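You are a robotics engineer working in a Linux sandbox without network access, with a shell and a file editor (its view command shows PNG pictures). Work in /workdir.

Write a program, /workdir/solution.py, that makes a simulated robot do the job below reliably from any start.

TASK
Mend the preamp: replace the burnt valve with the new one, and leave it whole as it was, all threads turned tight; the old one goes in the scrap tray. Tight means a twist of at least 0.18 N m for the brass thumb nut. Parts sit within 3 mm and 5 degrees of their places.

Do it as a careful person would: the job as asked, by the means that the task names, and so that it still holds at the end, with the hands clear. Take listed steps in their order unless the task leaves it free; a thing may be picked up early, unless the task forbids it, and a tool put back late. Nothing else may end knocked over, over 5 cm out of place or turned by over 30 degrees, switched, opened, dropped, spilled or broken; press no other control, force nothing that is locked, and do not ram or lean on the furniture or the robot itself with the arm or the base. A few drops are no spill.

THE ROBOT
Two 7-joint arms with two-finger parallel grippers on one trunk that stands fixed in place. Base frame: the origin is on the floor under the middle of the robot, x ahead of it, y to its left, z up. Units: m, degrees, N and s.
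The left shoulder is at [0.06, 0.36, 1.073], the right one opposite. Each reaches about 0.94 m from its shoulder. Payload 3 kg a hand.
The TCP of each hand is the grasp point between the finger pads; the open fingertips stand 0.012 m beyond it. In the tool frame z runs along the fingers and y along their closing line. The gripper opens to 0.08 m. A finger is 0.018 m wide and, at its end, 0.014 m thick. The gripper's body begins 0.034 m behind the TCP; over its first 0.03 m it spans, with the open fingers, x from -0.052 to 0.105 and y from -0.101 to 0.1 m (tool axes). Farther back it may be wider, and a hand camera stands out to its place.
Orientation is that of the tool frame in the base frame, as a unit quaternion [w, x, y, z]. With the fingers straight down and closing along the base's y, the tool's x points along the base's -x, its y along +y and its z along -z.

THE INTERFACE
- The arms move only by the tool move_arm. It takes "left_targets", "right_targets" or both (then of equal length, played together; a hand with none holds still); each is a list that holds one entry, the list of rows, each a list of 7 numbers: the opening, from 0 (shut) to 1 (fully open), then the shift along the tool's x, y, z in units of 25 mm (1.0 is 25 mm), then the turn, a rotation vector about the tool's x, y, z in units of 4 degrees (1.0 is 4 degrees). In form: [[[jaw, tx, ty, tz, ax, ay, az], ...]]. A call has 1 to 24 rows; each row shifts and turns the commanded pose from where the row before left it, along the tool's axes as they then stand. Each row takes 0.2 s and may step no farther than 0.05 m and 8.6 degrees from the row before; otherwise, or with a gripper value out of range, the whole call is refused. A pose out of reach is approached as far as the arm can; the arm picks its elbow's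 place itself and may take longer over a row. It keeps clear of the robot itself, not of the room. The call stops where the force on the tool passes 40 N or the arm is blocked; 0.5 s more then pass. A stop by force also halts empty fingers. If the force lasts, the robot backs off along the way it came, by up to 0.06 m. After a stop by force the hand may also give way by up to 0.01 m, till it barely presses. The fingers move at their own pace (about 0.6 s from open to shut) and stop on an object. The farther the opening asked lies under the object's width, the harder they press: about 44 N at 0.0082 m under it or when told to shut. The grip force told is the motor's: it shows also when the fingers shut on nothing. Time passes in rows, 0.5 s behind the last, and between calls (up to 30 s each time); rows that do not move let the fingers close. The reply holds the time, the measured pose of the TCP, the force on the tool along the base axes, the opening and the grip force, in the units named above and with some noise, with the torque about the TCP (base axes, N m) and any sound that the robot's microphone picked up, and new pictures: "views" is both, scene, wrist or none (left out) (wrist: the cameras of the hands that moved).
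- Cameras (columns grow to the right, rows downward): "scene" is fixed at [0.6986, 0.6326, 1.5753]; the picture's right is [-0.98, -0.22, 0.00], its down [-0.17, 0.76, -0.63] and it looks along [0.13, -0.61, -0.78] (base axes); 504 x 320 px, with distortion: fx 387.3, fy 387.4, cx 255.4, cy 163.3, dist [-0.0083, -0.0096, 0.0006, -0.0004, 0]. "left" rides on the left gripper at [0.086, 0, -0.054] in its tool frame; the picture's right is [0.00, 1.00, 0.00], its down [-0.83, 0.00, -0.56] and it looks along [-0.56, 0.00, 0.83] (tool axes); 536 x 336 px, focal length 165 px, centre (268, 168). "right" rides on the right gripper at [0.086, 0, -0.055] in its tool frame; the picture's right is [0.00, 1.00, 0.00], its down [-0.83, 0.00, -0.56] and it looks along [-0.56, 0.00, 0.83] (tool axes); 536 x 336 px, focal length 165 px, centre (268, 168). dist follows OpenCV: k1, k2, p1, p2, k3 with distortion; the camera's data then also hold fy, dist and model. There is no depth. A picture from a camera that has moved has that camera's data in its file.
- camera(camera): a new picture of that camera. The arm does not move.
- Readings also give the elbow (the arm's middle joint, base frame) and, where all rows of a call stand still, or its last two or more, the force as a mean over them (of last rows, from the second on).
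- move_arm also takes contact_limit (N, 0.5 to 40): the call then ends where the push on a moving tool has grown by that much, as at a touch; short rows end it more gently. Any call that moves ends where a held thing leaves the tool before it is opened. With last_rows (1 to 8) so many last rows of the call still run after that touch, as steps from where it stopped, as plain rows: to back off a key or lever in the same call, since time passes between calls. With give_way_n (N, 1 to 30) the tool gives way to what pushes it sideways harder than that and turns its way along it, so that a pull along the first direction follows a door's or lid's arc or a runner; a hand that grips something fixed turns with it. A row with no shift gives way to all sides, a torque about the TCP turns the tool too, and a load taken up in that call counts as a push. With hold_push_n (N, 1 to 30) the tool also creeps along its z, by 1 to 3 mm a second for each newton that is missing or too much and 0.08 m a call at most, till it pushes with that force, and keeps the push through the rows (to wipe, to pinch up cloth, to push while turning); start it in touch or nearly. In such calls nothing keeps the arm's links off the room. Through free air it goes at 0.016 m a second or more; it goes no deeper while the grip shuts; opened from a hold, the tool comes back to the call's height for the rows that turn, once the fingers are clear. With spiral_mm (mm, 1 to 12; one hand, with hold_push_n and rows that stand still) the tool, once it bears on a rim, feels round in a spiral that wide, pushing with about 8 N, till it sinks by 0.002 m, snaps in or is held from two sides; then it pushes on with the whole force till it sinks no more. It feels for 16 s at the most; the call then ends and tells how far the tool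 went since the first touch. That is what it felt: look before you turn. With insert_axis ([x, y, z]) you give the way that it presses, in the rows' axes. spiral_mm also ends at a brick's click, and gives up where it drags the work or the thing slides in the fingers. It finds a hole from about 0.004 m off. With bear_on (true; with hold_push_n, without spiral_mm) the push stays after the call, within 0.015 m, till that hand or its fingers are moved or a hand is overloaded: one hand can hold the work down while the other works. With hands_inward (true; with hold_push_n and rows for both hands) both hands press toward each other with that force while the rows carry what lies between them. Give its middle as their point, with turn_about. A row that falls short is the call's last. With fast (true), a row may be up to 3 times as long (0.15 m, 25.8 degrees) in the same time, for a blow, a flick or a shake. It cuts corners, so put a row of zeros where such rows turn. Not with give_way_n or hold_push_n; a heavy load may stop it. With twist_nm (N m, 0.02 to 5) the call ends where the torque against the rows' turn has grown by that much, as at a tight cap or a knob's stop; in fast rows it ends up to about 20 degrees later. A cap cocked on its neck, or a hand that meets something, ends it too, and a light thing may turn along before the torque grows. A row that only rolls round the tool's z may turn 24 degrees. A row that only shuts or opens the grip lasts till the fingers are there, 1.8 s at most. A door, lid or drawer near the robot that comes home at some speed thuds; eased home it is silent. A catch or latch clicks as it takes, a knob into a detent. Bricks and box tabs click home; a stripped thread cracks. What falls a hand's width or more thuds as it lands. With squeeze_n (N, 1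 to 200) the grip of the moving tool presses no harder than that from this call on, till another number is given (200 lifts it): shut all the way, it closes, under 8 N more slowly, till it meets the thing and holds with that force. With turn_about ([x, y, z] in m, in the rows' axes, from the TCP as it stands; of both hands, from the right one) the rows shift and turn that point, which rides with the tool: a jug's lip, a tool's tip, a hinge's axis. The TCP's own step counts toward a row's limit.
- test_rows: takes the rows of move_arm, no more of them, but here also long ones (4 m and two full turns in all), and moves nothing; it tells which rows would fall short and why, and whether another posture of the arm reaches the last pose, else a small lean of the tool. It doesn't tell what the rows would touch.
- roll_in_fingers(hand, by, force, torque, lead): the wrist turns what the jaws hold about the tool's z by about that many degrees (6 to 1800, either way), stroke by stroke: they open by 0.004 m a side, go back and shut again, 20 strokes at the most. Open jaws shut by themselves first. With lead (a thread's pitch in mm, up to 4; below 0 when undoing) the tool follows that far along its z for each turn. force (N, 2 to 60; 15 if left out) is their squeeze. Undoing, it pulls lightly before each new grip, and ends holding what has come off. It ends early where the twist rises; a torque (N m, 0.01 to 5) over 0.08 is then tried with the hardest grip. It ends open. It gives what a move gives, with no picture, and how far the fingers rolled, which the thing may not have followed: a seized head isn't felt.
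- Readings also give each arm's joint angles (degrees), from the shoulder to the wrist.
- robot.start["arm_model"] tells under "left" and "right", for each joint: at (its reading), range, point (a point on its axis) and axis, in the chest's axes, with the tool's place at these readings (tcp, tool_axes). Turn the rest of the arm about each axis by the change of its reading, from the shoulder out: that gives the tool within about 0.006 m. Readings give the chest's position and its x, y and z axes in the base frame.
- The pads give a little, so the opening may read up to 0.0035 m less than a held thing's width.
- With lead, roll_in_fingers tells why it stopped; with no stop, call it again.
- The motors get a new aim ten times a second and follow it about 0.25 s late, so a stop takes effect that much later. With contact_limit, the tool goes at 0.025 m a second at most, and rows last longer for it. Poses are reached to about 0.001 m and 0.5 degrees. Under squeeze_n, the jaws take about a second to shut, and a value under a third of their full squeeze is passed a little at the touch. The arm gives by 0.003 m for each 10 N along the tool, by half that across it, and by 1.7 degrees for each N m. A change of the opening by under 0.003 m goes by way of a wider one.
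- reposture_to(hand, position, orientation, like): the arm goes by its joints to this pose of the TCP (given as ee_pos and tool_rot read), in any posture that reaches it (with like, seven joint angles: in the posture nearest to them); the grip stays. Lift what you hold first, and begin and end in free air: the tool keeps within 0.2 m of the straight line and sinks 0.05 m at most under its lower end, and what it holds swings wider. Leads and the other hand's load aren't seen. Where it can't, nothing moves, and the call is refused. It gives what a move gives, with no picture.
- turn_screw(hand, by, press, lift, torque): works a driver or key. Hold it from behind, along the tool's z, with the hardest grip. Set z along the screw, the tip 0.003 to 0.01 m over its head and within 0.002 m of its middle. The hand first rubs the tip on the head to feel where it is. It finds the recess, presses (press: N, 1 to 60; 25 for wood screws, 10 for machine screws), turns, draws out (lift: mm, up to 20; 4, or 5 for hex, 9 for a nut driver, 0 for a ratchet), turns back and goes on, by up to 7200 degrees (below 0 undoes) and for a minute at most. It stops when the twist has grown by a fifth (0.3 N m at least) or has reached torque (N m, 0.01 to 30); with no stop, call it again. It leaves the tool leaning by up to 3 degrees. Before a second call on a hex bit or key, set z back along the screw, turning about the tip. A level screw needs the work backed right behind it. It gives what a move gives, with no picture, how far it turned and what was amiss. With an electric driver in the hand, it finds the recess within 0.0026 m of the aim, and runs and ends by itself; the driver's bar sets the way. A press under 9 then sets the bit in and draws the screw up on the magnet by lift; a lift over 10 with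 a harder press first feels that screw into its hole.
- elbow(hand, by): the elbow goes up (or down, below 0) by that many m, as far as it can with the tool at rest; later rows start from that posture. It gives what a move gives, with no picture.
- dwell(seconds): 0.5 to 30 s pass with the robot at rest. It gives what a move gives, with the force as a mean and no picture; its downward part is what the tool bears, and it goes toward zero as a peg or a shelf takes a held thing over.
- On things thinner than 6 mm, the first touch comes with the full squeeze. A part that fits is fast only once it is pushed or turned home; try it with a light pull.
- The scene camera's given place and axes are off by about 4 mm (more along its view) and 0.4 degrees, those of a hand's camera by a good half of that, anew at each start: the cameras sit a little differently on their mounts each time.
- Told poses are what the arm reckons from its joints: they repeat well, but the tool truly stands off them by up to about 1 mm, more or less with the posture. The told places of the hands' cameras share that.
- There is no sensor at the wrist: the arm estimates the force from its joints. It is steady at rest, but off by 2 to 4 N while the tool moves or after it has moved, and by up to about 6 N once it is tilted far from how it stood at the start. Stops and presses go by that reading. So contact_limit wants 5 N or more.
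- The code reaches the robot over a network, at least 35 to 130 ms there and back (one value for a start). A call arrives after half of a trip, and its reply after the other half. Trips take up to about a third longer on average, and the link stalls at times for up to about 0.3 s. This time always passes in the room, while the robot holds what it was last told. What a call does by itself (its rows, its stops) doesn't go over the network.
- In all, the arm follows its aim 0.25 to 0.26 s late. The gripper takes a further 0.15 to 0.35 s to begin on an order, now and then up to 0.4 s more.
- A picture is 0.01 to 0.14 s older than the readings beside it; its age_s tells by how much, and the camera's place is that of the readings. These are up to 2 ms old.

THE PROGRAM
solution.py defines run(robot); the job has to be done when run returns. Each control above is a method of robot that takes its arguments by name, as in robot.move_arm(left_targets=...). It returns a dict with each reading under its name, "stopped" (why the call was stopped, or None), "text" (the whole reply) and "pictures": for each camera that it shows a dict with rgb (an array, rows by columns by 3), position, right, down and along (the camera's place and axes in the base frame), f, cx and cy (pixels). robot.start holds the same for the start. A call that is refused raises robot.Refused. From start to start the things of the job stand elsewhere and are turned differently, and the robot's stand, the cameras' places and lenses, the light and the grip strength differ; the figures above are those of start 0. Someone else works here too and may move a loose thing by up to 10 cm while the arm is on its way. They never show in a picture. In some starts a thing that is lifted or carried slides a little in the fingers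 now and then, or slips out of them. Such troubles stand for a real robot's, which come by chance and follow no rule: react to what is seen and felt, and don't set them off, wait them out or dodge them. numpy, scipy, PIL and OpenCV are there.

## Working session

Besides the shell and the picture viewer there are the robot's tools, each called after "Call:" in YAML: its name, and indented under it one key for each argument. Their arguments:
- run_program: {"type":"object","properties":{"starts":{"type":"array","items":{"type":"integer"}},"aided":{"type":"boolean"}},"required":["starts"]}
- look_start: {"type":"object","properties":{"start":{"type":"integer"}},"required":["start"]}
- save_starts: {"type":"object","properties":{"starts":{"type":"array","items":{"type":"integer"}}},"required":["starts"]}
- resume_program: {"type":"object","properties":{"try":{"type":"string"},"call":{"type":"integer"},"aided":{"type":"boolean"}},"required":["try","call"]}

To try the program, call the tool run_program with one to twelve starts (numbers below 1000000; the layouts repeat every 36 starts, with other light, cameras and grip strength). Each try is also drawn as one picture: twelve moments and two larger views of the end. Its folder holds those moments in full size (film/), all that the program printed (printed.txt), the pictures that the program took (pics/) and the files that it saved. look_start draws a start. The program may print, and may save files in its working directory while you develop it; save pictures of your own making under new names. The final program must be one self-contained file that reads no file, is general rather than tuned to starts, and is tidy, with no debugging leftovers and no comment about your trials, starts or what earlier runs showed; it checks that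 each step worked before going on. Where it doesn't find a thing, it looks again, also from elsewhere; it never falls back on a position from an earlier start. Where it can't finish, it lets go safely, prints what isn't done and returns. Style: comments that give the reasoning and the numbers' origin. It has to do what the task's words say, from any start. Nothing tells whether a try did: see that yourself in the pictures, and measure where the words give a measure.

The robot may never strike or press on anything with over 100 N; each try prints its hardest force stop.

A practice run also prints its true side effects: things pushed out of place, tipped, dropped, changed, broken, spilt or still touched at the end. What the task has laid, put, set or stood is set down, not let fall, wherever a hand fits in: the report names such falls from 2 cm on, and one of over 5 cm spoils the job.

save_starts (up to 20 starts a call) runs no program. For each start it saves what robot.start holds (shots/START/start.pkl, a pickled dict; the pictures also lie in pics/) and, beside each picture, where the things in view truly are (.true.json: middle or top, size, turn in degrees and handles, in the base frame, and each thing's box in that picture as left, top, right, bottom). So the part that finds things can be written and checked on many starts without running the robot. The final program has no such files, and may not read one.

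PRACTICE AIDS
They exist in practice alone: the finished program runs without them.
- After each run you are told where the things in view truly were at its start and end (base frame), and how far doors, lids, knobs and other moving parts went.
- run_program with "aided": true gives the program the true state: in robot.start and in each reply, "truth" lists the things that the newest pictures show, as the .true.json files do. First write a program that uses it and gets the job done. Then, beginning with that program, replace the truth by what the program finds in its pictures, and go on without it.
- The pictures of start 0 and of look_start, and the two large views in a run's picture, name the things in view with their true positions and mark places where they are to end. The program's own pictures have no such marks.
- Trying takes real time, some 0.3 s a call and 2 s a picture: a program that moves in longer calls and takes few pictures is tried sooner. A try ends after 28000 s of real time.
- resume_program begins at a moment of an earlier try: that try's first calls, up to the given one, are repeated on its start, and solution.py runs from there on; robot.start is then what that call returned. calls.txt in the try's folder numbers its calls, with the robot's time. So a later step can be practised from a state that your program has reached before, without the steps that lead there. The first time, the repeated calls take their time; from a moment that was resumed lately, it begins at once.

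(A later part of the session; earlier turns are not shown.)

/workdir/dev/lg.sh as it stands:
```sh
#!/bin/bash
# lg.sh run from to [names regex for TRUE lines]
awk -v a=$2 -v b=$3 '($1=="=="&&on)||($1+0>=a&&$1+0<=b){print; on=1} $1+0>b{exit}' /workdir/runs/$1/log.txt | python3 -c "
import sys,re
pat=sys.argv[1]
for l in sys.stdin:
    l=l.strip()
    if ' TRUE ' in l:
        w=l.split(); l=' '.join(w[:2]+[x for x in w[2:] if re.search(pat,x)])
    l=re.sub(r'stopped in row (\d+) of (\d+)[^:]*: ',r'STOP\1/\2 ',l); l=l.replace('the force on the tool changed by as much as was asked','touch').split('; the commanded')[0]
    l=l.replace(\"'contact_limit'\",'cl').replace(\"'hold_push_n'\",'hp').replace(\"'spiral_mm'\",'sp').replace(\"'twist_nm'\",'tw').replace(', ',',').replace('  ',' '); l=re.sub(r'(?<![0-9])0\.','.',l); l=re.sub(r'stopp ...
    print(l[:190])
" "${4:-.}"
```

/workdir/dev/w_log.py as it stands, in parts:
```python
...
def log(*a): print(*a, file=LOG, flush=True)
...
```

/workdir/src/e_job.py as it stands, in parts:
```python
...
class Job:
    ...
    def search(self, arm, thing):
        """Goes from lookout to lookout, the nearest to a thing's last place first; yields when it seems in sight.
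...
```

```bash
cd /workdir && python dev/sum.py 045_start122 f; dev/lg.sh 045_start122 195 345 'can|cage|newv|pream'
```

```text
045_start122
   263 push13 SPIRAL z0.8143->0.807 dxy-0.2,-0.1 snap |   293 push8 z0.8067->0.8066 dxy0.0,0.0 snap |   313 push6 SPIRAL z0.8781->0.8455 dxy-16.7,-6.1  |   320 push6 SPIRAL z0.8855->0.8466 dxy-18.9,-5.9  |   361 push6 z0.8204->0.8203 dxy-0.5,-0.5  |   396 push5 SPIRAL z0.8071->0.8032 dxy1.4,1.5  |   565 push5 z0.802->0.802 dxy0.0,0.0  |
195 t568 l n1 [.737 .0618 .8185] y15.7 g.0208/39 F[.2,2.4,.7] Tz-.01  d[ . -.2 .5]
196 t569 l n2 [.7211 .0403 .8181] y13.9 g.0208/40 F[.4,1.3,-1.1] Tz.11  d[-.3 -.1 .1]
197 t570 l n1 [.7213 .0409 .8011] y13.9 g.0208/39 F[.9,.5,1.9] Tz.1  d[-.1 .5 .1]
198 t571 l n1 [.71  .0243 .8014] y11.9 g.0208/39 F[.5,1.4,1.2] Tz-.09  d[.3 .1 .4]
199 t572 l n1 [.7099 .0243 .7796] y11.8 g.0208/39 F[1.1,.5,.3] Tz-.06  d[.2 .1 .6]
200 t574 l n7 [ .6203 -.1002 .7788] y.5 g.0208/39 F[.5,1.9,.2] Tz-.01  d[ .3 -.2 -.2]
201 TRUE preamp[.81,.103,.777]y-70.0t0 valvecage[.62,.15,.755]y-90.0t0 newvalve[.799,.343,.75]y-73.0t0 shielcan[.67,.4,.749]y-90.0t0
202 t575 l n1 [ .6205 -.0992 .7614] y.5 g.0208/39 F[-.5,1.1,1.5] Tz.07  d[ .5 .8 -.6]
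203 t576 l n1 [ .6202 -.1003 .7691] y.5 g.0208/39 F[-.6,1.7,-.7] Tz-.12  d[ .2 -.3 .1]
204 t579 l n16 {cl: 5} [ .6203 -.0995 .7482] y.5 g.0208/39 F[-.2,1.0,.8] Tz.15 STOP12 touch
205 t580 l n1 [ .6202 -.0995 .7482] y.5 g.0428/0 F[-.3,.9,.1] Tz.09  d[ .2 .5 -. ]
== ['put the burnt valve in the scrap tray'] 205 580.2
206 t583 l n11 [ .6194 -.1002 1.0002] y.5 g.0428/0 F[1.9,.1,-.7] Tz-.26  d[-.6 -.2 .2]
207 t588 l n21 [.5792 .4208 1.0001] y.2 g.0428/0 F[-1.0,1.3,-.1] Tz-.05  d[-.8 .8 .1]
208 t592 r n16 [ .7977 -.1319 1.0202] y.1 g.08/0 F[.8,-2.2,1.0] Tz-.02  d[-.5 .2 .2]
209 t594 r n6 [ .7976 -.1315 .8816] y.1 g.08/0 F[1.4,-.3,3.0] Tz-.07  d[-.6 .6 1.6]
210 TRUE preamp[.81,.103,.777]y-70.0t0 valvecage[.62,.15,.755]y-90.0t0 newvalve[.799,.343,.75]y-73.0t0 shielcan[.67,.4,.749]y-90.0t0
210 SEE scrap tray (array([ .7987,-.131 , .72 ]),8.1,0,1.0) err[-1.3 1. ] dy.1 cpu.0
211 t596 r n8 [ .6191 -.0989 .8816] y.0 g.043/0 F[-.4,.7,.3] Tz-.06  d[-1.2 .6 1.6]
212 t597 r n3 [ .619 -.0993 .8209] y.1 g.043/0 F[.9,-.2,2.1] Tz-.05  d[-1.3 .2 1.9]
213 TRUE preamp[.81,.103,.777]y-70.0t0 valvecage[.62,.15,.755]y-90.0t0 newvalve[.799,.343,.75]y-73.0t0 shielcan[.67,.4,.749]y-90.0t0
213 SEE burnt valve (array([ .6177,-.0995, .72 ]),.0,0,.95) err[-1.3 .5] dy.0 cpu.0
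214 t599 r n1 [ .617 -.0991 .8207] y.1 g.043/0 F[.7,.9,1.2] Tz-.16  d[-.7 .4 1.7]
215 t600 r n1 [ .6173 -.099  .8043] y.0 g.043/0 F[.3,-.7,1.5] Tz-.11  d[-.4 .5 2.4]
216 t602 r n11 {cl: 8} [ .6169 -.0989 .7515] y.1 g.043/0 F[1.8,-1.3,1.8] Tz-.06  d[-.8 .6 2.5]
217 t603 r n1 {cl: 8} [ .6175 -.0996 .7484] y.1 g.043/0 F[1.6,-.8,.9] Tz-.16  d[-.2 -.1 -.6]
218 t604 r n1 [ .6175 -.0997 .7484] y.1 g.0208/39 F[1.8,-1.0,1.1] Tz-.15  d[-.2 -.2 -.6]
219 t606 r n7 {cl: 30} [ .6175 -.0994 .7688] y.1 g.0208/38 F[1.7,1.7,.1] Tz-.19  d[-.2 .1 -.2]
220 t608 r n4 [ .7147 -.1159 .769 ] y.1 g.0208/39 F[1.4,-.2,2.0] Tz-.13  d[-.5 .6 . ]
221 t609 r n1 [ .7142 -.1166 .7895] y.1 g.0208/39 F[1.2,-1.5,.8] Tz-.04  d[-1. -.1 -.5]
222 t610 r n3 [ .7836 -.128  .7904] y.0 g.0208/39 F[.2,.0,1.2] Tz-.03  d[-1.2 .6 .4]
223 t611 r n1 [ .7846 -.1279 .7694] y.0 g.0208/39 F[-.5,-1.7,2.8] Tz-.07  d[-.2 .7 .4]
224 t612 r n1 [ .7978 -.1307 .7699] y.0 g.0208/39 F[.3,-2.0,2.5] Tz-.07  d[-.9 .3 .9]
225 t613 r n2 [ .7976 -.1311 .8046] y.0 g.0208/39 F[2.5,-2.1,.6] Tz-.07  d[-1.1 -.1 -.4]
226 TRUE preamp[.81,.103,.777]y-70.0t0 valvecage[.62,.15,.755]y-90.0t0 newvalve[.799,.343,.75]y-73.0t0 shielcan[.67,.4,.749]y-90.0t0
227 t614 r n2 [ .7982 -.1304 .7675] y.0 g.0208/39 F[-.4,-1.8,2.9] Tz.07  d[-.5 .6 1.2]
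228 t615 r n1 [ .7978 -.1302 .7729] y.0 g.0208/39 F[-.7,-1.1,1.8] Tz-.03  d[-.9 .8 -.1]
229 t618 r n16 {cl: 5} [ .7986 -.1303 .7523] y.0 g.0208/39 F[-.7,2.0,2.6] Tz-.1 STOP14 touch
230 t620 r n1 [ .7986 -.1303 .7523] y.0 g.0428/0 F[-.7,2.0,2.1] Tz-.1  d[-.1 .7 -. ]
231 t621 r n6 [ .7977 -.131  .8802] y.0 g.0428/0 F[1.4,-1.1,1.4] Tz.01  d[-1. -.  .2]
232 TRUE preamp[.81,.103,.777]y-70.0t0 valvecage[.62,.15,.755]y-90.0t0 newvalve[.799,.343,.75]y-73.0t0 shielcan[.67,.4,.749]y-90.0t0
232 SEE scrap tray (array([ .7986,-.1313, .72 ]),8.3,0,1.0) err[-1.4 .7] dy.3 cpu.0
== ['fit the new valve'] 232 621.4
233 t624 r n6 [ .7972 -.1313 1.0197] y.0 g.0428/0 F[2.4,-1.3,1.9] Tz.01  d[-1.5 -.3 -.3]
234 t627 r n16 [ .5189 -.3991 1.0187] y.0 g.0428/0 F[-.2,.7,1.7] Tz-.23  d[-1.1 .9 -1.3]
235 t630 l n10 [.7975 .3453 1.0001] y-18.6 g.0428/0 F[1.8,.0,1.8] Tz.01  d[-.6 1.2 .1]
236 t632 l n8 [.7976 .3449 .8247] y-18.6 g.0428/0 F[.6,.1,1.1] Tz.02  d[-.5 .8 .7]
237 TRUE preamp[.81,.103,.777]y-70.0t0 valvecage[.62,.15,.755]y-90.0t0 newvalve[.799,.343,.75]y-73.0t0 shielcan[.67,.4,.749]y-90.0t0
237 SEE spare valve tray (array([.7994,.3429,.72 ]),17.2,0,.81) err[ .4 -.1] dy.2 cpu.0
238 t636 l n9 [.7994 .3438 .8244] y37.5 g.0428/0 F[1.7,2.9,.9] Tz-.12  d[-.  .9 .4]
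239 t637 l n1 [.7999 .3439 .8062] y37.4 g.0428/0 F[-.5,1.9,1.6] Tz-.11  d[.5 1. 1.2]
240 t639 l n11 {cl: 8} [.7994 .3439 .755 ] y37.4 g.0428/0 F[1.2,-.8,2.1] Tz.06  d[-. 1. 1.]
241 t640 l n1 {cl: 8} [.8  .3428 .7544] y37.3 g.0428/0 F[.4,.1,1.2] Tz.03  d[ .6 -.1 .4]
242 t642 l n1 [.8  .343 .7541] y37.3 g.0208/39 F[.4,.8,.9] Tz.11  d[.6 .1 .1]
243 t644 l n7 {cl: 30} [.7999 .3427 .7739] y37.3 g.0208/39 F[1.5,.9,-1.5] Tz-.16  d[ .5 -.2 -.1]
244 t645 l n1 [.7998 .3429 .7817] y37.3 g.0208/39 F[1.0,1.5,-1.2] Tz-.11  d[ .4 -.  .7]
245 t646 l n1 [.7981 .3303 .7813] y36.4 g.0208/39 F[-.3,.4,.9] Tz.04  d[ .1 -.7 .3]
246 t647 l n1 [.7977 .3308 .8058] y36.4 g.0208/39 F[-.7,.8,.8] Tz.01  d[-.3 -.2 -.2]
247 t648 l n3 [.7891 .2597 .8067] y31.2 g.0208/39 F[-.3,1.2,.2] Tz-.07  d[-.5 .2 .7]
248 t649 l n2 [.79  .2592 .8327] y31.2 g.0208/39 F[.5,2.6,1.8] Tz-.11  d[ .4 -.3 -.3]
249 t650 l n1 [.7874 .2423 .8337] y29.9 g.0208/40 F[.3,1.5,.4] Tz-.01  d[-.1 .7 .7]
250 t651 l n2 [.7875 .2417 .8646] y29.9 g.0208/39 F[.8,1.7,.5] Tz-.05  d[. .1 .6]
251 t652 l n3 [.7812 .1874 .8641] y25.8 g.0208/39 F[-.3,1.8,-1.0] Tz-.07  d[ . -.6 .1]
252 t653 l n2 [.7806 .1878 .8333] y25.8 g.0208/39 F[-.3,.5,-.1] Tz.06  d[-.6 -.2 .3]
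253 t654 l n1 [.7803 .1814 .833 ] y25.3 g.0208/39 F[-.3,.4,.0] Tz-.11  d[-.2 -.7 -. ]
254 t655 l n1 [.7806 .1815 .8299] y25.4 g.0208/39 F[-.3,1.6,1.6] Tz.02  d[ .1 -.6 -.1]
255 t656 l n3 [.7722 .1109 .8298] y20.4 g.0208/39 F[.0,.8,-.3] Tz-.08  d[ .1 .3 -.2]
256 t657 l n1 [.7716 .1102 .8494] y20.4 g.0208/39 F[.6,1.2,.2] Tz-.03  d[-.5 -.4 -.6]
257 TRUE preamp[.81,.103,.777]y-70.0t0 valvecage[.62,.15,.755]y-90.0t0 newvalve[.771,.11,.846]y-90.0t0 shielcan[.67,.4,.749]y-90.0t0 preamleafl[1.195,.109,.853]y-84.0t0
257 SEE preamp (array([.772 ,.1106,.776 ]),20.2,0,.89) err[-.1 .1] dy.2 cpu.0
258 t660 l n1 [.7722 .1109 .8303] y20.4 g.0208/39 F[-.4,2.2,1.4] Tz.07  d[.1 .3 .3]
259 t661 l n3 [.7719 .1101 .8303] y40.2 g.0208/39 F[.1,1.7,1.7] Tz-.07  d[-.1 -.5 .3]
260 t662 l n1 {cl: 8} [.772 .1099 .8262] y40.2 g.0208/39 F[-.9,1.0,.5] Tz.02  d[-. -.7 .2]
261 t663 l n1 {cl: 8} [.7716 .1107 .8261] y40.2 g.0208/39 F[-1.7,.1,-.6] Tz-.04  d[-.4 .1 .1]
262 t665 l n14 {cl: 5} [.7718 .1105 .8143] y40.2 g.0208/39 F[-.3,1.9,.8] Tz.07 STOP8 touch
263 t668 l n2 {hp: 13,sp: 4.5} [.7716 .1104 .807 ] y40.2 g.0208/39 F[1.1,1.2,1.7] Tz.09 STOP2 it sank and bears again,or is held from two sides
264 t670 l n1 [.7716 .1104 .807 ] y40.2 g.0428/0 F[.7,.7,.8] Tz.15  d[. . .]
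== ['fit the valve shield can'] 264 669.6
265 t671 l n3 [.7719 .1108 .8581] y40.2 g.0428/0 F[.6,.8,1.0] Tz-.2  d[.3 .4 .1]
266 t674 l n13 [.672 .3996 .8579] y-.1 g.0548/0 F[.2,1.3,.4] Tz.12  d[ 1.1 -.3 -.1]
267 t675 l n2 [.6717 .3998 .8187] y.1 g.0548/0 F[1.8,1.2,1.5] Tz.06  d[ .8 -.1 -.3]
268 TRUE preamp[.81,.103,.777]y-70.0t0 valvecage[.62,.15,.755]y-90.0t0 newvalve[.771,.11,.803]y-70.0t1 shielcan[.67,.4,.749]y-90.0t0
268 SEE valve shield can (array([.6705,.4007,.72 ]),.0,0,.98) err[.5 .7] dy.0 cpu.0
269 t677 l n1 [.6713 .4009 .819 ] y.1 g.0548/0 F[2.3,.5,1.6] Tz-.06  d[.8 .2 . ]
270 t678 l n1 [.6712 .4016 .8081] y.1 g.0548/0 F[.4,1.8,2.2] Tz.02  d[.7 .9 .1]
271 t681 l n12 {cl: 8} [.6716 .4013 .7492] y.1 g.0548/0 F[-.4,1.3,1.5] Tz.05  d[1.1 .6 .2]
272 t682 l n1 {cl: 8} [.6706 .4009 .7492] y-.5 g.0548/0 F[1.0,.6,.6] Tz-.03  d[.1 .2 .2]
273 t683 l n1 [.6707 .401 .7491] y-.3 g.0325/39 F[.8,.3,.8] Tz-.01  d[.2 .3 .1]
274 t685 l n7 {cl: 30} [.67  .4004 .7696] y-.3 g.0325/39 F[.5,1.6,.2] Tz-.03  d[-.5 -.3 .6]
275 t687 l n5 [.7093 .2897 .7688] y7.3 g.0325/39 F[2.1,-.1,1.4] Tz.01  d[-.2 .6 -.2]
276 t688 l n1 [.7092 .2886 .772 ] y7.3 g.0325/38 F[2.3,.8,1.3] Tz-.17  d[-.3 -.5 . ]
277 t689 l n2 [.7216 .2514 .7722] y9.9 g.0325/39 F[.4,1.1,.3] Tz-.07  d[-1. -.5 .2]
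278 t690 l n1 [.7219 .2521 .7869] y10.0 g.0325/39 F[1.8,.3,1.1] Tz-.08  d[-.7 .2 -.1]
279 t691 l n1 [.7238 .2445 .787 ] y10.4 g.0325/39 F[.8,.8,.6] Tz.01  d[-1.4 .  . ]
280 t692 l n2 [.7249 .2441 .8182] y10.4 g.0325/38 F[1.5,-.2,1.2] Tz.01  d[-.3 -.4 .2]
281 t693 l n2 [.7344 .2153 .818 ] y12.5 g.0325/39 F[1.2,1.7,.4] Tz.06  d[-1.2 .6 -. ]
282 t694 l n1 [.7346 .2141 .8301] y12.9 g.0325/39 F[1.6,.9,-.4] Tz-.06  d[-1. -.6 .1]
283 t695 l n3 [.7529 .163 .83 ] y16.6 g.0325/39 F[.6,3.3,1.0] Tz-.09  d[-.9 .3 -. ]
284 t696 l n1 [.7522 .1624 .8386] y16.6 g.0325/39 F[.2,-.1,1.2] Tz-.12  d[-1.6 -.3 -.4]
285 t697 l n1 [.7552 .1548 .8388] y17.0 g.0325/39 F[.6,-.1,2.1] Tz.01  d[-1.2 -.5 -.2]
286 t698 l n2 [.7553 .1551 .8695] y17.0 g.0325/39 F[-1.0,1.5,-.2] Tz-.08  d[-1.1 -.2 -.5]
287 t699 l n2 [.7706 .1106 .8707] y20.0 g.0325/39 F[-2.5,2.7,.7] Tz-.09  d[-1.4 -.  .7]
288 TRUE preamp[.81,.103,.777]y-70.0t0 valvecage[.62,.15,.755]y-90.0t0 newvalve[.771,.11,.803]y-70.0t1 shielcan[.77,.11,.871]y-70.0t0 preamleafl[1.195,.109,.853]y-84.0t0
288 SEE preamp (array([.7722,.1102,.776 ]),20.1,0,.92) err[ .1 -.3] dy.1 cpu.0
289 t701 l n1 [.7719 .1102 .8702] y20.0 g.0325/39 F[-2.0,.5,.4] Tz-.03  d[-.3 -.  .2]
290 t703 l n9 {cl: 8} [.771 .1098 .8256] y20.0 g.0325/39 F[-.4,2.5,1.1] Tz.15  d[-1.2 -.4 -.4]
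291 t704 l n1 {cl: 8} [.7726 .1108 .8262] y20.0 g.0325/39 F[.6,.7,-.7] Tz.01  d[.4 .6 .2]
292 t707 l n14 {cl: 5} [.7723 .1101 .8067] y20.0 g.0325/39 F[-1.0,1.5,.6] Tz.11 STOP13 touch
293 t708 l n2 {hp: 8} [.7723 .1101 .8066] y20.0 g.0325/39 F[-3.6,2.6,10.1] Tz.11  d[ .1 -.1 -.1]
294 t710 l n1 [.7723 .11  .8018] y20.0 g.0555/0 F[.6,.1,-.6] Tz-.02  d[ . -.1 -4.8]
== ['fit the valve cage'] 294 710.1
295 t711 l n3 [.7724 .1102 .8613] y20.0 g.0555/0 F[-1.2,.6,-.5] Tz-.09  d[ .1 .1 -4.7]
296 t713 l n7 [.6197 .1506 .8609] y.3 g.0765/0 F[.8,.6,.4] Tz.02  d[-.2 .8 -5.1]
297 t714 l n2 [.62  .1502 .8291] y-.2 g.0765/0 F[-.9,.4,1.5] Tz.06  d[ .1 .4 -4.9]
298 TRUE preamp[.81,.103,.777]y-70.0t0 valvecage[.62,.15,.755]y-90.0t0 newvalve[.771,.11,.803]y-70.0t1 shielcan[.771,.11,.807]y-70.0t0
298 SEE valve cage (array([.6204,.1506,.72 ]),.3,0,.88) err[.4 .6] dy.3 cpu.0
299 t716 l n1 [.6202 .1501 .8288] y.3 g.0765/0 F[-.3,1.7,1.3] Tz.06  d[-.2 -.5 -5.2]
300 t716 l n1 [.6208 .1512 .815 ] y.3 g.0765/0 F[.9,-.6,.7] Tz.15  d[ .4 .6 -5. ]
301 t719 l n12 {cl: 8} [.6208 .1509 .7587] y.3 g.0765/0 F[-.6,1.9,.5] Tz.07  d[ .4 .3 -5.3]
302 t720 l n1 {cl: 8} [.6202 .1511 .7639] y.3 g.0765/0 F[-1.1,1.7,.6] Tz-.12  d[-.2 .5 -.1]
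303 t722 l n1 [.6204 .1512 .7639] y.3 g.0539/39 F[-.3,1.5,1.5] Tz-.02  d[-.  .6 -.1]
304 t724 l n7 {cl: 30} [.6203 .1508 .784 ] y.3 g.0539/39 F[.1,-.2,.7] Tz.02  d[-.1 .2 . ]
305 t725 l n2 [.6632 .1391 .7846] y6.0 g.054/39 F[1.2,.9,1.7] Tz.06  d[-.1 -.1 .6]
306 t726 l n2 [.6634 .1394 .8329] y6.0 g.0539/39 F[.2,2.2,-1.5] Tz-.06  d[ .1 .2 -.1]
307 t727 l n2 [.7001 .129 .8328] y11.1 g.0539/38 F[-7.3,.1,1.1] Tz-.02  d[-2.1 .1 -.2]
308 t728 l n3 [.7023 .1297 .8927] y10.9 g.0539/40 F[-.5,.5,-.2] Tz.03  d[ .1 .8 -.3]
309 t730 l n3 [.7701 .1099 .8942] y20.0 g.0539/39 F[-7.7,-.2,3.2] Tz-.06 pop d[-2.1 -.3 1.2]
310 TRUE preamp[.81,.103,.777]y-70.0t0 valvecage[.757,.105,.867]y-70.0t20 newvalve[.777,.111,.804]y-70.0t15 shielcan[.781,.111,.811]y-61.0t20 preamleafl[1.195,.109,.853]y-84.0t0
310 SEE preamp (array([.7725,.1107,.776 ]),20.3,0,.87) err[.3 .2] dy.3 cpu.0
311 t731 l n1 [.7702 .1097 .8943] y20.2 g.0539/38 F[-6.4,1.1,3.2] Tz-.05  d[-2.3 -1.  1.3]
312 t733 l n11 {cl: 8} [.7698 .1074 .8781] y20.2 g.0539/38 F[-2.7,-.1,.9] Tz-.06 STOP6 touch
313 t740 l n2 {hp: 6,sp: 4.5} [.7531 .1013 .8455] y20.1 g.0539/38 F[-2.6,1.7,.9] Tz.09 STOP2 it sank and bears again,or is held from two sides
314 t742 l n6 [.7541 .1021 .8624] y20.1 g.0539/39 F[-.1,1.4,-1.9] Tz-.13  d[1. .8 .9]
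315 t743 l n2 [.7544 .1017 .894 ] y20.1 g.0539/39 F[.9,.9,-1.9] Tz-.15  d[1.3 .4 1. ]
316 t744 l n1 [.7733 .111 .8942] y20.1 g.0539/38 F[-.7,-.9,.6] Tz-.05  d[.8 .3 1.2]
317 TRUE preamp[.81,.103,.777]y-70.0t0 valvecage[.756,.105,.869]y-70.0t27 newvalve[.776,.111,.806]y-71.0t11 shielcan[.779,.111,.81]y-54.0t16 preamleafl[1.195,.109,.853]y-84.0t0
317 SEE preamp (array([.7722,.1104,.776 ]),20.3,0,.85) err[ .1 -.1] dy.3 cpu.0
318 t745 l n1 [.7733 .1108 .8944] y20.1 g.0539/39 F[-.1,-1.2,.1] Tz-.1  d[1.1 .4 1.4]
319 t747 l n11 {cl: 8} [.772 .1094 .8855] y20.0 g.0539/39 F[-.5,-1.0,-.6] Tz-.06 STOP4 touch
320 t755 l n2 {hp: 6,sp: 4.5} [.7531 .1035 .8466] y20.4 g.0539/39 F[-1.0,.4,3.4] Tz-.02  d[-19.1 -6.9 -38.9]
321 t757 l n6 [.7527 .1039 .8602] y20.4 g.0539/39 F[-.6,1.5,-2.1] Tz-.17  d[-.4 .4 -2.4]
== SETBACK 321 the valve cage does not go home
== ['fit the valve cage'] 321 757.1
322 t758 l n2 [.7524 .1036 .8908] y20.3 g.0539/39 F[.4,1.5,-.6] Tz-.14  d[-.7 .1 -2.2]
323 t759 l n3 [.7043 .1209 .891 ] y12.9 g.0539/39 F[1.3,1.4,.9] Tz-.12  d[-1.  .7 -2. ]
324 t761 l n3 [.7051 .1208 .831 ] y12.9 g.0539/39 F[.4,1.5,.9] Tz-.02  d[-.2 .6 -2. ]
325 t762 l n2 [.6675 .1339 .8307] y7.3 g.0539/39 F[-.9,-1.2,-.5] Tz-.08  d[-.3 .6 -2.3]
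326 t763 l n2 [.6674 .1338 .7917] y7.3 g.0539/39 F[.0,.5,.2] Tz-.13  d[-.4 .5 -2.3]
327 t764 l n3 [.6191 .1506 .7924] y-.1 g.0539/39 F[1.1,2.3,-1.0] Tz-.03  d[-.9 .6 -1.6]
328 TRUE preamp[.81,.103,.777]y-70.0t0 valvecage[.601,.151,.767]y-90.0t27 newvalve[.776,.111,.806]y-71.0t11 shielcan[.775,.11,.809]y-42.0t7
329 t765 l n1 [.6231 .1505 .7874] y-.0 g.0539/39 F[3.4,3.4,26.3] Tz-.01  d[ 3.1 .5 10.4]
330 t766 l n1 [.6246 .1506 .7853] y-.0 g.0539/38 F[2.1,.3,1.2] Tz-.06 STOP1 the force on the tool passed its limit at 44 N (the readings are from after the  d[4.6 .6 8.3]
== SETBACK 330 the left hand met something on its way
== ['fit the valve cage'] 330 766.1
331 t767 l n1 [.6194 .1497 .7859] y-.0 g.0539/39 F[1.3,2.2,-.9] Tz-.12  d[-.6 -.3 .6]
332 t768 l n1 [.6198 .1502 .7942] y-.0 g.0539/39 F[2.3,.1,1.0] Tz-.11  d[-.2 .2 .2]
333 TRUE preamp[.81,.103,.777]y-70.0t0 valvecage[.599,.15,.773]y-90.0t34 newvalve[.776,.111,.806]y-71.0t11 shielcan[.775,.11,.809]y-42.0t7
334 t769 l n1 [.6215 .1496 .7835] y-.0 g.0539/39 F[.7,1.8,14.6] Tz.08  d[ 1.5 -.4 6.5]
335 t770 l n1 [.6193 .1505 .7837] y-.0 g.0539/38 F[.9,.8,-1.8] Tz.0  d[-.7 .5 -.3]
336 t771 l n16 {cl: 5} [.6203 .1494 .7837] y-.0 g.0539/39 F[2.0,1.3,.4] Tz.02 STOP3 touch
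337 t772 l n1 [.6203 .1494 .7837] y-.0 g.0759/0 F[1.4,1.2,-.7] Tz.06  d[ .3 -.6 -. ]
338 t774 l n3 [.6197 .1498 .8338] y-.0 g.0759/0 F[-.1,-.3,1.3] Tz-.07  d[-.3 -.2 -.2]
339 t774 l n1 [.6202 .149 .8337] y-.0 g.0759/0 F[1.1,-1.3,-.7] Tz-.08  d[-.1 -.4 -.3]
340 TRUE preamp[.81,.103,.777]y-70.0t0 valvecage[.57,.15,.755]y-90.0t0 newvalve[.776,.111,.806]y-71.0t11 shielcan[.775,.11,.809]y-42.0t7
340 SEE valve cage (array([.5695,.1502,.72 ]),.4,0,.77) err[-.5 .2] dy.4 cpu4.5
341 t780 l n3 [.5692 .1505 .8342] y.6 g.0759/0 F[.1,2.0,-.2] Tz-.04  d[-.3 .3 .2]
342 TRUE preamp[.81,.103,.777]y-70.0t0 valvecage[.57,.15,.755]y-90.0t0 newvalve[.776,.111,.806]y-71.0t11 shielcan[.775,.11,.809]y-42.0t7
342 SEE valve cage (array([.5704,.1505,.72 ]),.4,0,.91) err[.4 .5] dy.4 cpu.0
343 t782 l n1 [.5701 .1505 .8337] y.5 g.0759/0 F[1.4,.9,.0] Tz.0  d[-.3 . -.3]
344 t782 l n1 [.5704 .1504 .8202] y.5 g.0759/0 F[-.7,2.8,2.2] Tz.14  d[-. -.1 .2]
345 t785 l n12 {cl: 8} [.5701 .1501 .7632] y.5 g.0759/0 F[.1,1.1,1.3] Tz.1  d[-.3 -.4 -.8]
```

```bash
cd /workdir && cat > /tmp/sl.py <<'E'
import glob,re,numpy as np,collections
H=collections.defaultdict(list)
for f in sorted(glob.glob('runs/0[234]*/log.txt')):
    pos=None;last=None
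    for l in open(f):
        m=re.match(r'\s+(\d+) t(\d+) ([lr]) n\d+.*?\[\s*(\S+)\s+(\S+)\s+([\d.]+)\s*\] y\S+ g([\d.]+)/(\d+)',l)
        if m: pos=np.array([float(m[k]) for k in (4,5,6)]);gap=float(m[7]);F=int(m[8]);continue
        if ' TRUE ' in l and pos is not None and F>20:
            for name,w,nom in (('valvecage',.054,.009),('shielcan',.0325,0),('newvalve',.0208,.004),('burntvalve',.0208,.004)):
                m=re.search(name+r'\[([^\]]*)\]y\S+?t(\d+)',l)
                if m and abs(gap-w)<.002:
                    c=np.array(eval(m[1]))
                    if np.linalg.norm(c-pos)<.05:
                        d=round((pos[2]-c[2]-nom)*1000); H[name].append(d)
                        if abs(d)>2: print(f.split('/')[1],l.split()[0],name,d,'tilt',m[2])
print({k:len(v) for k,v in H.items()})
E
python /tmp/sl.py | awk '{k=$1" "$3; if(k!=p) printf "\n%s:",k; p=k; printf " n%s %s/t%s",$2,$4,$6}' | cut -c1-200; python /tmp/sl.py | tail -1; grep -h DROP runs/0[234]*/printed.txt | cut -c1-110
```

```text
026_start14 valvecage: n213 -3/t0
026_start33 valvecage: n216 -5/t0
029_start40 valvecage: n188 -4/t0
029_start41 valvecage: n189 -4/t0
029_start43 shielcan: n183 -4/t0
029_start44 valvecage: n187 -3/t0
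029_start69 valvecage: n202 -6/t0
040_start86 newvalve: n179 8/t0 n189 8/t1 n207 7/t1
041_start110 burntvalve: n184 12/t0
045_start115 shielcan: n156 7/t0
045_start117 shielcan: n267 20/t42 n274 19/t43 n291 20/t43
045_start122 valvecage: n310 18/t20 n317 16/t27 n328 16/t27 n333 12/t34
{'valvecage': 'shielcan':: n84, 85,/t147,
{'valvecage': 84, 'shielcan': 85, 'burntvalve': 147, 'newvalve': 49}
DROP brass thumb nut n 268 hand [0.7447 0.0683 0.8678] thumbnut[0.777,0.199,0.787]y-97.0t0 thumbnut[0.741,0.07
DROP brass thumb nut n 95 hand [0.796  0.0492 0.8792] thumbnut[0.621,0.276,0.728]y24.0t0 thumbnut[0.778,0.01,0
DROP brass thumb nut n 29 hand [0.7769 0.0069 0.8148] thumbnut[0.621,0.276,0.728]y24.0t0 thumbnut[0.774,0.013,
DROP brass thumb nut n 145 hand [0.7855 0.0793 0.8791] thumbnut[0.621,0.276,0.728]y24.0t0 thumbnut[0.832,0.078
DROP brass thumb nut n 265 hand [ 0.6096 -0.2259  0.9104] thumbnut[0.621,0.276,0.728]y24.0t0 thumbnut[0.832,0.
DROP new valve n 153 hand [0.8    0.3365 0.7874] newvalve[0.799,0.343,0.75]y-69.0t1
DROP brass thumb nut n 283 hand [0.6978 0.2454 0.7583] thumbnut[0.674,0.262,0.728]y-5.0t0
DROP brass thumb nut n 84 hand [0.7526 0.0613 0.8303] thumbnut[0.62,0.301,0.728]y23.0t0 thumbnut[0.785,0.066,0
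DROP brass thumb nut n 263 hand [0.6382 0.1405 0.7513] 
DROP brass thumb nut n 95 hand [0.78   0.0334 0.8302] thumbnut[0.62,0.3,0.728]y24.0t0 thumbnut[0.686,0.021,0.7
DROP brass thumb nut n 450 hand [0.7183 0.1952 0.811 ] thumbnut[0.694,0.291,0.729]y-4.0t9 thumbnut[0.775,0.04,
DROP brass thumb nut n 511 hand [0.7379 0.1647 0.8327] thumbnut[0.734,0.165,0.793]y-27.0t0
DROP brass thumb nut n 312 hand [ 0.6223 -0.0003  0.7591] thumbnut[0.62,0.3,0.728]y23.0t0 thumbnut[0.621,0.0,0
```

```bash
cd /workdir && python dev/sum.py 045 f | cut -c1-700; dev/lg.sh 045_start117 262 325 'can|newv|pream' | grep -v " l n[0-9]* \[" 
```

```text
045_start108
   237 push13 SPIRAL z0.8164->0.8066 dxy0.3,0.0 snap |   265 push8 z0.8065->0.8065 dxy0.0,-0.1 snap |   288 push6 z0.8198->0.82 dxy-0.2,0.2  |   322 push5 z0.8052->0.8027 dxy-0.4,0.3  |   401 push5 z0.8033->0.8033 dxy0.0,0.0  |
045_start112
   247 push13 SPIRAL z0.8166->0.8066 dxy-0.1,-0.1 snap |   275 push8 z0.8077->0.8077 dxy0.0,0.0 snap |   298 push6 z0.8208->0.8208 dxy0.3,0.3  |   334 push5 z0.803->0.803 dxy0.0,0.0  |   407 push5 z0.8028->0.8028 dxy0.0,0.0  |
045_start113
   239 push13 SPIRAL z0.817->0.8068 dxy-0.5,0.0 snap |   267 push8 z0.8062->0.8062 dxy0.0,0.0 snap |   293 push6 z0.8195->0.8195 dxy-0.2,-0.1  |   328 push5 SPIRAL z0.8061->0.8024 dxy0.3,2.2  |   403 push5 z0.8031->0.8031 dxy0.0,0.0  |
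045_start114
   232 push13 SPIRAL z0.8167->0.8071 dxy-0.3,0.0 snap |   262 push8 z0.8056->0.8056 dxy0.1,0.1 snap |   286 push6 z0.8195->0.8195 dxy0.1,0.0  |   318 push5 z0.8033->0.8033 dxy0.0,0.0  |   403 push5 z0.8036->0.8036 dxy0.0,0.0  |
045_start115
   247 push13 z0.8127->0.8078 dxy0.2,0.3  |   258 push13 SPIRAL z0.8164->0.8065 dxy-0.2,-0.3 snap |   290 push8 z0.8077->0.8077 dxy0.1,0.0 snap |   312 push6 SPIRAL z0.832->0.8195 dxy2.2,1.8  |   344 push5 SPIRAL z0.8068->0.8027 dxy-0.4,3.0  |   491 push5 SPIRAL z0.8064->0.8064 dxy0.0,0.0  |   500 push5 SPIRAL z0.8089->0.8089 dxy0.0,0.0  |   509 push5 SPIRAL z0.8103->0.8103 dxy-0.1,0.0  |   586 push5 z0.8024->0.8024 dxy0.0,0.1  |
045_start116
   241 push13 SPIRAL z0.8167->0.8066 dxy-0.2,0.1 snap |   264 push8 z0.8074->0.8074 dxy0.0,0.0 snap |   287 push6 z0.8197->0.8196 dxy0.1,0.0  |   320 push5 SPIRAL z0.8055->0.8022 dxy-0.4,0.5  |   395 push5 z0.8023->0.8023 dxy0.0,0.0  |
045_start117
   244 push13 SPIRAL z0.8147->0.807 dxy0.3,-0.3 snap |   270 push8 SPIRAL z0.858->0.8495 dxy-6.9,-0.5  |   277 push8 SPIRAL z0.8577->0.8489 dxy-7.6,-0.1  |   351 push8 SPIRAL z0.817->0.8061 dxy-1.2,2.0 snap |   375 push6 SPIRAL z0.8328->0.82 dxy-0.6,1.1  |   411 push5 SPIRAL z0.8069->0.8029 dxy-1.2,0.5  |   486 push5 z0.803->0.803 dxy0.0,0.0  |
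045_start118
   225 push13 SPIRAL z0.8162->0.8064 dxy-0.7,0.1 snap |   257 push8 z0.8072->0.8071 dxy0.0,0.0 snap |   280 push6 z0.8195->0.8195 dxy0.2,0.1  |   314 push5 SPIRAL z0.807->0.8029 dxy0.4,2.9  |   387 push5 SPIRAL z0.8064->0.8033 dxy-0.1,0.6  |
045_start119
   244 push13 SPIRAL z0.8165->0.8062 dxy0.1,-0.1 snap |   273 push8 z0.807->0.807 dxy0.1,-0.1 snap |   298 push6 z0.8206->0.8202 dxy0.2,0.0  |   350 push5 SPIRAL z0.8068->0.8026 dxy-1.7,0.6  |   425 push5 SPIRAL z0.8063->0.8026 dxy-0.8,-0.6  |
045_start120
   234 push13 SPIRAL z0.8148->0.8063 dxy-0.2,-0.2 snap |   258 push8 SPIRAL z0.8186->0.8075 dxy0.2,1.5 snap |   280 push6 SPIRAL z0.8321->0.8198 dxy-0.5,-0.5  |   314 push5 z0.8028->0.8028 dxy0.0,0.0  |   388 push5 z0.8034->0.8033 dxy0.0,0.0  |
045_start121
   230 push13 SPIRAL z0.8159->0.808 dxy-0.4,0.2 snap |   262 push8 SPIRAL z0.8181->0.8071 dxy-1.8,0.6 snap |   284 push6 z0.8205->0.8203 dxy0.2,-0.2  |   318 push5 SPIRAL z0.8066->0.8024 dxy-1.7,3.9  |   394 push5 z0.8021->0.8021 dxy0.0,0.0  |
045_start122
   263 push13 SPIRAL z0.8143->0.807 dxy-0.2,-0.1 snap |   293 push8 z0.8067->0.8066 dxy0.0,0.0 snap |   313 push6 SPIRAL z0.8781->0.8455 dxy-16.7,-6.1  |   320 push6 SPIRAL z0.8855->0.8466 dxy-18.9,-5.9  |   361 push6 z0.8204->0.8203 dxy-0.5,-0.5  |   396 push5 SPIRAL z0.8071->0.8032 dxy1.4,1.5  |   565 push5 z0.802->0.802 dxy0.0,0.0  |
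267 TRUE preamp[.806,.108,.777]y-89.0t0 newvalve[.772,.127,.803]y-88.0t0 shielcan[.76,.133,.852]y-99.0t42 preamleafl[1.194,.073,.853]y-92.0t0
267 SEE preamp (array([.773 ,.1271,.776 ]),1.1,0,.99) err[ .3 -.3] dy.1 cpu.0
269 t586 l n9 {cl: 8} [.7728 .1276 .858 ] y.9 g.032/36 F[-1.9,1.6,.0] Tz.14 STOP5 touch
270 t589 l n2 {hp: 8,sp: 4.5} [.7659 .1271 .8495] y1.3 g.032/37 F[-2.0,.4,1.3] Tz.1 STOP2 it sank and bears again,or is held from two sides
274 TRUE preamp[.806,.108,.777]y-89.0t0 newvalve[.775,.127,.804]y-88.0t9 shielcan[.759,.126,.851]y-97.0t43 preamleafl[1.194,.073,.853]y-92.0t0
274 SEE preamp (array([.7733,.1274,.776 ]),1.2,0,.99) err[ .7 -. ] dy.2 cpu.0
276 t596 l n9 {cl: 8} [.7726 .1274 .8577] y1.3 g.032/36 F[-1.8,-1.1,-.7] Tz.03 STOP4 touch
277 t600 l n2 {hp: 8,sp: 4.5} [.765 .1273 .8489] y1.1 g.032/36 F[-2.0,.0,1.4] Tz-.06 STOP2 it sank and bears again,or is held from two sides
== SETBACK 278 the valve shield can does not go home
== ['fit the valve shield can'] 278 601.6
291 TRUE preamp[.806,.108,.777]y-89.0t0 newvalve[.775,.127,.804]y-88.0t10 shielcan[.657,.399,.758]y-98.0t43
296 t618 l n16 {cl: 5} [.6685 .4012 .7628] y.1 g.032/36 F[-.5,1.3,.1] Tz.02 STOP4 touch
300 TRUE preamp[.806,.108,.777]y-89.0t0 newvalve[.775,.127,.804]y-88.0t10 shielcan[.651,.402,.737]y-90.0t90
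300 SEE valve shield can (array([.6537,.4053,.72 ]),181.4,90,.72) err[2.7 3.3] dy.4 cpu2.2
303 TRUE preamp[.806,.108,.777]y-89.0t0 newvalve[.775,.127,.804]y-88.0t10 shielcan[.651,.402,.737]y-90.0t90
303 SEE valve shield can (array([.6542,.4042,.72 ]),179.8,90,.75) err[3.2 2.2] dy.5 cpu1.3
306 t631 l n10 {cl: 8} [.6529 .4058 .7385] y.0 g.0548/0 F[-1.7,.6,.8] Tz.05  d[-1.3 1.6 .5]
307 t632 l n1 {cl: 8} [.654 .404 .7384] y.0 g.0548/0 F[-.6,.2,.9] Tz-.06  d[-.2 -.2 .4]
309 t635 l n7 {cl: 30} [.654 .4039 .7584] y.0 g.0316/37 F[-1.6,-.7,-.5] Tz.03  d[-.2 -.3 .4]
313 t643 l n16 {cl: 5} [.66  .5596 .738 ] y-90.1 g.0316/37 F[-.8,-.7,3.0] Tz.13 STOP12 touch
319 t655 l n10 {cl: 8} [.6601 .56  .7382] y89.7 g.0544/0 F[-.6,-2.0,2.0] Tz.01  d[.1 . .2]
323 t663 l n16 {cl: 5} [.6599 .5601 .7547] y90.2 g.032/37 F[-.1,-.1,.6] Tz-.01 STOP6 touch
```

```bash
cd /workdir && dev/lg.sh 045_start117 245 270 'can|newv|pream'; dev/lg.sh 045_start117 340 356 'can|newv|pream' | grep -E "TRUE|STOP"; dev/lg.sh 045_start117 368 378 'can|newv|pream' | grep -E "TRUE|STOP"; grep -c . runs/045_start117/calls.txt; grep -n "pop\|snap" runs/045_start117/log.txt | cut -c1-60,150-300
```

```text
245 t556 l n1 [.7736 .1325 .8081] y-10.4 g.0424/0 F[-1.0,.4,1.5] Tz-.01  d[-.1 .3 1.1]
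== ['fit the valve shield can'] 245 556.4
246 t558 l n3 [.7734 .1325 .8584] y-10.4 g.0424/0 F[.0,1.4,-1.7] Tz.04  d[-.3 .3 .4]
247 t560 l n12 [.6707 .4002 .859 ] y.0 g.0544/0 F[.8,.3,1.2] Tz.11  d[-.1 -.3 1. ]
248 t562 l n2 [.6703 .4006 .82 ] y.0 g.0544/0 F[-.7,.9,.8] Tz.06  d[-.5 .1 1. ]
249 TRUE preamp[.806,.112,.777]y-91.0t0 newvalve[.772,.133,.803]y-90.0t0 shielcan[.67,.401,.749]y-90.0t0
249 SEE valve shield can (array([.6709,.4005,.72 ]),.0,0,.98) err[ .9 -.5] dy.0 cpu.0
250 t563 l n1 [.671 .4007 .8201] y.0 g.0544/0 F[-.9,-.5,-.7] Tz.09  d[.1 .2 1.1]
251 t564 l n1 [.6712 .4003 .8086] y.0 g.0544/0 F[-1.7,.2,.9] Tz.13  d[ .3 -.2 .6]
252 t567 l n12 {cl: 8} [.6711 .4008 .7499] y.0 g.0544/0 F[-.5,.4,1.7] Tz.16  d[.2 .3 .9]
253 t567 l n1 {cl: 8} [.6703 .4005 .7488] y.0 g.0544/0 F[-1.4,.4,2.2] Tz.17  d[-.6 . -.2]
254 t569 l n1 [.6703 .4006 .7488] y.1 g.0324/37 F[-1.6,-.2,1.1] Tz.18  d[-.6 .1 -.2]
255 t571 l n7 {cl: 30} [.6709 .4005 .7696] y.0 g.0324/37 F[-.9,-.3,.7] Tz-.1  d[-.  .  .6]
256 t572 l n5 [.7152 .2831 .7702] y-.3 g.0324/36 F[-1.4,1.8,1.3] Tz.1  d[-.5 -.6 1.2]
257 t573 l n1 [.7157 .284 .7882] y-.3 g.0324/36 F[1.2,-.3,-1.2] Tz.02  d[. .3 1.2]
258 t574 l n1 [.7175 .2778 .7876] y-.3 g.0324/36 F[-1.8,1.3,-.2] Tz.08  d[-.8 .9 .6]
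259 t575 l n2 [.7183 .277 .8189] y-.3 g.0324/36 F[-1.0,.1,-.5] Tz.07  d[-.  .1 .9]
260 t577 l n3 [.739 .222 .8197] y-.2 g.032/37 F[-.5,.6,.6] Tz-.02  d[-.4 .1 1.7]
261 t578 l n1 [.739 .2221 .8312] y-.2 g.032/37 F[.2,-.6,-.1] Tz.0  d[-.4 .2 1.2]
262 t579 l n2 [.7522 .1877 .8319] y-.6 g.032/38 F[-.6,.6,-.1] Tz-.01  d[-.3 .1 1.9]
263 t580 l n1 [.752 .1879 .8398] y-.6 g.032/37 F[-.7,.7,.0] Tz.02  d[-.5 .3 .8]
264 t580 l n1 [.7551 .1808 .8404] y-.7 g.032/37 F[-.4,.3,-.1] Tz.19  d[-.1 .1 1.4]
265 t581 l n2 [.7555 .1814 .8712] y-.6 g.032/37 F[-.5,.0,-.1] Tz-.1  d[.3 .7 1.2]
266 t582 l n3 [.7735 .1334 .872 ] y-.6 g.032/37 F[-.9,1.2,-.7] Tz-.04  d[-.1 .7 2. ]
267 TRUE preamp[.806,.108,.777]y-89.0t0 newvalve[.772,.127,.803]y-88.0t0 shielcan[.76,.133,.852]y-99.0t42 preamleafl[1.194,.073,.853]y-92.0t0
267 SEE preamp (array([.773 ,.1271,.776 ]),1.1,0,.99) err[ .3 -.3] dy.1 cpu.0
268 t584 l n1 [.7731 .1274 .8717] y.9 g.032/37 F[-.5,.5,.3] Tz.05  d[.1 .3 1.7]
269 t586 l n9 {cl: 8} [.7728 .1276 .858 ] y.9 g.032/36 F[-1.9,1.6,.0] Tz.14 STOP5 touch
270 t589 l n2 {hp: 8,sp: 4.5} [.7659 .1271 .8495] y1.3 g.032/37 F[-2.0,.4,1.3] Tz.1 STOP2 it sank and bears again,or is held from two sides
346 TRUE preamp[.806,.108,.777]y-89.0t0 newvalve[.775,.127,.804]y-88.0t10 shielcan[.771,.127,.871]y-159.0t0 preamleafl[1.194,.073,.853]y-92.0t0
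350 t704 l n14 {cl: 5} [.7735 .127 .817 ] y61.3 g.0324/37 F[-.8,.8,.6] Tz.02 STOP7 touch
351 t710 l n2 {hp: 8,sp: 4.5} [.7723 .129 .8061] y61.2 g.0324/37 F[-.4,.2,2.5] Tz-.04 STOP2 it sank and bears again,or is held from two sides
356 TRUE preamp[.806,.108,.777]y-89.0t0 newvalve[.772,.127,.804]y-87.0t2 shielcan[.772,.127,.807]y-99.0t0
370 TRUE preamp[.806,.108,.777]y-89.0t0 newvalve[.772,.127,.804]y-87.0t2 shielcan[.772,.127,.807]y-99.0t0 preamleafl[1.194,.073,.853]y-92.0t0
374 t738 l n15 {cl: 5} [.7731 .1272 .8328] y1.0 g.0536/37 F[-1.7,.9,.0] Tz.09 STOP6 touch
532
153:  140 t421 l n7 {'contact_limit': 30} [0.7736 0.1329 0.8
182:  167 t454 l n7 {'contact_limit': 30} [0.7741 0.1326 0.8
266:  244 t554 l n2 {'hold_push_n': 13, 'spiral_mm': 4.5} [0and): it sank and bears again, or is held from two sides; the commanded pose is now th snap d[ 0.1 -0.5 -7.7]
383:  351 t710 l n2 {'hold_push_n': 8, 'spiral_mm': 4.5} [0.d): it sank and bears again, or is held from two sides; the commanded pose is now th snap d[ -1.1   2.  -10.9]
```

```bash
cd /workdir && dev/lg.sh 045_start115 225 260 'newv|pream' | tail -22;  dev/lg.sh 045_start115 440 520 'nut' | grep -E "TRUE|STOP|SEE|=="
```

```text
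241 SEE preamp (array([.7598,.1067,.776 ]),15.0,0,.94) err[.8 .9] dy.0 cpu.0
242 t592 l n1 [.761 .1063 .8313] y14.9 g.0211/33 F[1.0,-2.0,-1.1] Tz-.04  d[1.2 .1 1.3]
243 t593 l n1 [.76  .1067 .8309] y15.6 g.0211/33 F[1.3,-1.0,-2.6] Tz-.04  d[ .2 -.  .9]
244 t594 l n1 {cl: 8} [.7604 .107 .8263] y15.5 g.0211/33 F[2.1,-.7,-1.3] Tz.12  d[.6 .3 .3]
245 t594 l n1 {cl: 8} [.7597 .1061 .8264] y14.9 g.0211/33 F[2.5,-.6,-2.0] Tz-.13  d[-.1 -.6 .4]
246 t597 l n14 {cl: 5} [.7592 .1056 .8127] y14.9 g.0211/33 F[1.5,-1.6,-2.8] Tz.04 STOP9 touch
247 t598 l n2 {hp: 13} [.7594 .1059 .8078] y14.9 g.0211/33 F[-4.9,-.9,7.1] Tz.1  d[-.4 -.8 -4.9]
248 t600 l n6 [.7598 .1072 .8194] y14.9 g.0211/33 F[1.0,-1.5,-1.4] Tz-.14  d[ .4 1.3 -4.4]
249 t600 l n1 [.76  .1064 .825 ] y14.9 g.0211/33 F[1.7,-1.8,-1.5] Tz-.04  d[ .6 .5 -5. ]
250 t601 l n1 [.7608 .1072 .8257] y14.9 g.0211/33 F[.6,-2.1,-1.7] Tz.04  d[ 1.  .5 -4.3]
251 t602 l n1 [.7603 .1074 .8459] y14.9 g.0211/34 F[.5,-1.5,-.2] Tz-.1  d[ .5 .7 -4.1]
252 TRUE preamp[.796,.095,.777]y-75.0t0 newvalve[.759,.107,.842]y-75.0t0 preamleafl[1.189,.09,.853]y-82.0t0
252 SEE preamp (array([.76 ,.1061,.776 ]),15.0,0,.83) err[1.1 .3] dy-.0 cpu.0
253 t604 l n1 [.7601 .108 .8267] y14.9 g.0211/33 F[.9,-.4,1.2] Tz.1  d[ .3 1.3 -3.3]
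254 t605 l n1 [.7606 .1073 .8258] y14.9 g.0211/33 F[2.1,.8,-.1] Tz.03  d[ .6 1.2 -4.2]
255 t606 l n1 {cl: 8} [.7606 .1071 .8217] y14.9 g.0211/32 F[1.0,-.4,-.3] Tz-.03  d[ .6 1. -4.3]
256 t607 l n1 {cl: 8} [.76  .1059 .826 ] y14.9 g.0211/33 F[1.7,-1.1,-.4] Tz-.15  d[-. -.2 -. ]
257 t609 l n14 {cl: 5} [.7593 .1058 .8164] y14.9 g.0211/33 F[1.1,-1.0,-.8] Tz.09 STOP7 touch
258 t612 l n2 {hp: 13,sp: 4.5} [.7591 .1055 .8065] y14.9 g.0211/33 F[1.4,-1.1,1.3] Tz.05 STOP2 it sank and bears again,or is held from two sides
259 t613 l n1 [.7591 .1055 .8065] y14.9 g.0429/0 F[2.0,-1.7,.6] Tz.09  d[. . .]
== ['fit the valve shield can'] 259 613.3
260 t615 l n3 [.7587 .1057 .8578] y15.1 g.0429/0 F[-.1,-2.4,.0] Tz-.09  d[-.4 .2 -.2]
== SETBACK 449 the brass thumb nut slipped out of the fingers
== ['screw on the brass thumb nut'] 449 1003.0
450 TRUE thumbnut[.694,.291,.729]y-4.0t9 thumbnut[.775,.04,.787]y-37.0t0
454 TRUE thumbnut[.694,.29,.728]y-5.0t0
454 SEE brass thumb nut (array([.6948,.2915,.72 ]),-41.6,0,1.0) err[.8 1.5] dy-.0 cpu8.8
457 TRUE thumbnut[.694,.29,.728]y-5.0t0
457 SEE brass thumb nut (array([.6961,.2901,.72 ]),-41.6,0,1.0) err[2.1 .1] dy-.0 cpu.0
461 TRUE thumbnut[.694,.29,.728]y-5.0t0 thumbnut[.775,.04,.787]y-37.0t0
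461 SEE preamp (array([.7593,.1046,.776 ]),15.1,0,.97) err[.4 .9] dy.1 cpu.0
464 TRUE thumbnut[.694,.29,.728]y-5.0t0
464 SEE brass thumb nut (array([.696 ,.2892,.72 ]),-41.6,0,1.0) err[ 2. -.8] dy-.0 cpu.0
485 TRUE thumbnut[.74,.17,.82]y-30.0t1
485 SEE stud (array([.7426,.1673,.776 ]),.0,0,.94) err[ .7 -.2] dy.0 cpu.0
490 t1054 l n10 {cl: 5} [.7429 .1656 .8064] y-52.4 g.0234/33 F[1.5,-2.0,-.4] Tz.17 STOP6 touch
491 t1058 l n2 {hp: 5,sp: 4.5} [.7429 .1656 .8064] y-52.3 g.0234/33 F[1.9,-.8,-.8] Tz.13 STOP2 it sank and bears again,or is held from two sides
495 TRUE thumbnut[.741,.169,.817]y-30.0t0
495 SEE stud (array([.7396,.1662,.776 ]),.0,0,1.0) err[ 1. -.3] dy.0 cpu.0
499 t1066 l n10 {cl: 5} [.7393 .1653 .8089] y-52.5 g.023/33 F[.3,-3.0,-.6] Tz.1 STOP5 touch
500 t1071 l n2 {hp: 5,sp: 4.5} [.7393 .1653 .8089] y-51.8 g.023/33 F[1.6,-2.7,.9] Tz.1 STOP2 it sank and bears again,or is held from two sides
504 TRUE thumbnut[.738,.167,.816]y-30.0t0
504 SEE stud (array([.7371,.1654,.776 ]),.0,0,.97) err[-.5 -1.2] dy.0 cpu.0
508 t1078 l n10 {cl: 5} [.7368 .1649 .8103] y-52.4 g.023/32 F[-.2,-1.1,.3] Tz.1 STOP4 touch
509 t1083 l n2 {hp: 5,sp: 4.5} [.7367 .1649 .8103] y-52.3 g.023/33 F[1.5,-1.6,-.5] Tz.18 STOP2 it sank and bears again,or is held from two sides
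== SETBACK 509 the brass thumb nut does not take its thread
== ['screw on the brass thumb nut'] 509 1082.7
510 t1084 l n1 [.7379 .1647 .8327] y-52.5 g.0/26 F[1.1,-1.4,-.5] Tz.14 STOP1 the held thing left the tool
== SETBACK 510 the brass thumb nut slipped out of the fingers
== ['screw on the brass thumb nut'] 510 1084.0
511 TRUE thumbnut[.734,.165,.793]y-27.0t0
515 TRUE thumbnut[.734,.165,.793]y-27.0t0
515 SEE brass thumb nut (array([.7355,.1644,.785 ]),-62.5,None,.83) err[ 1.5 -.6] dy.0 cpu10.3
517 TRUE thumbnut[.734,.165,.793]y-27.0t0
517 SEE brass thumb nut (array([.7353,.1644,.785 ]),-62.5,None,.87) err[ 1.3 -.6] dy.0 cpu8.3
```

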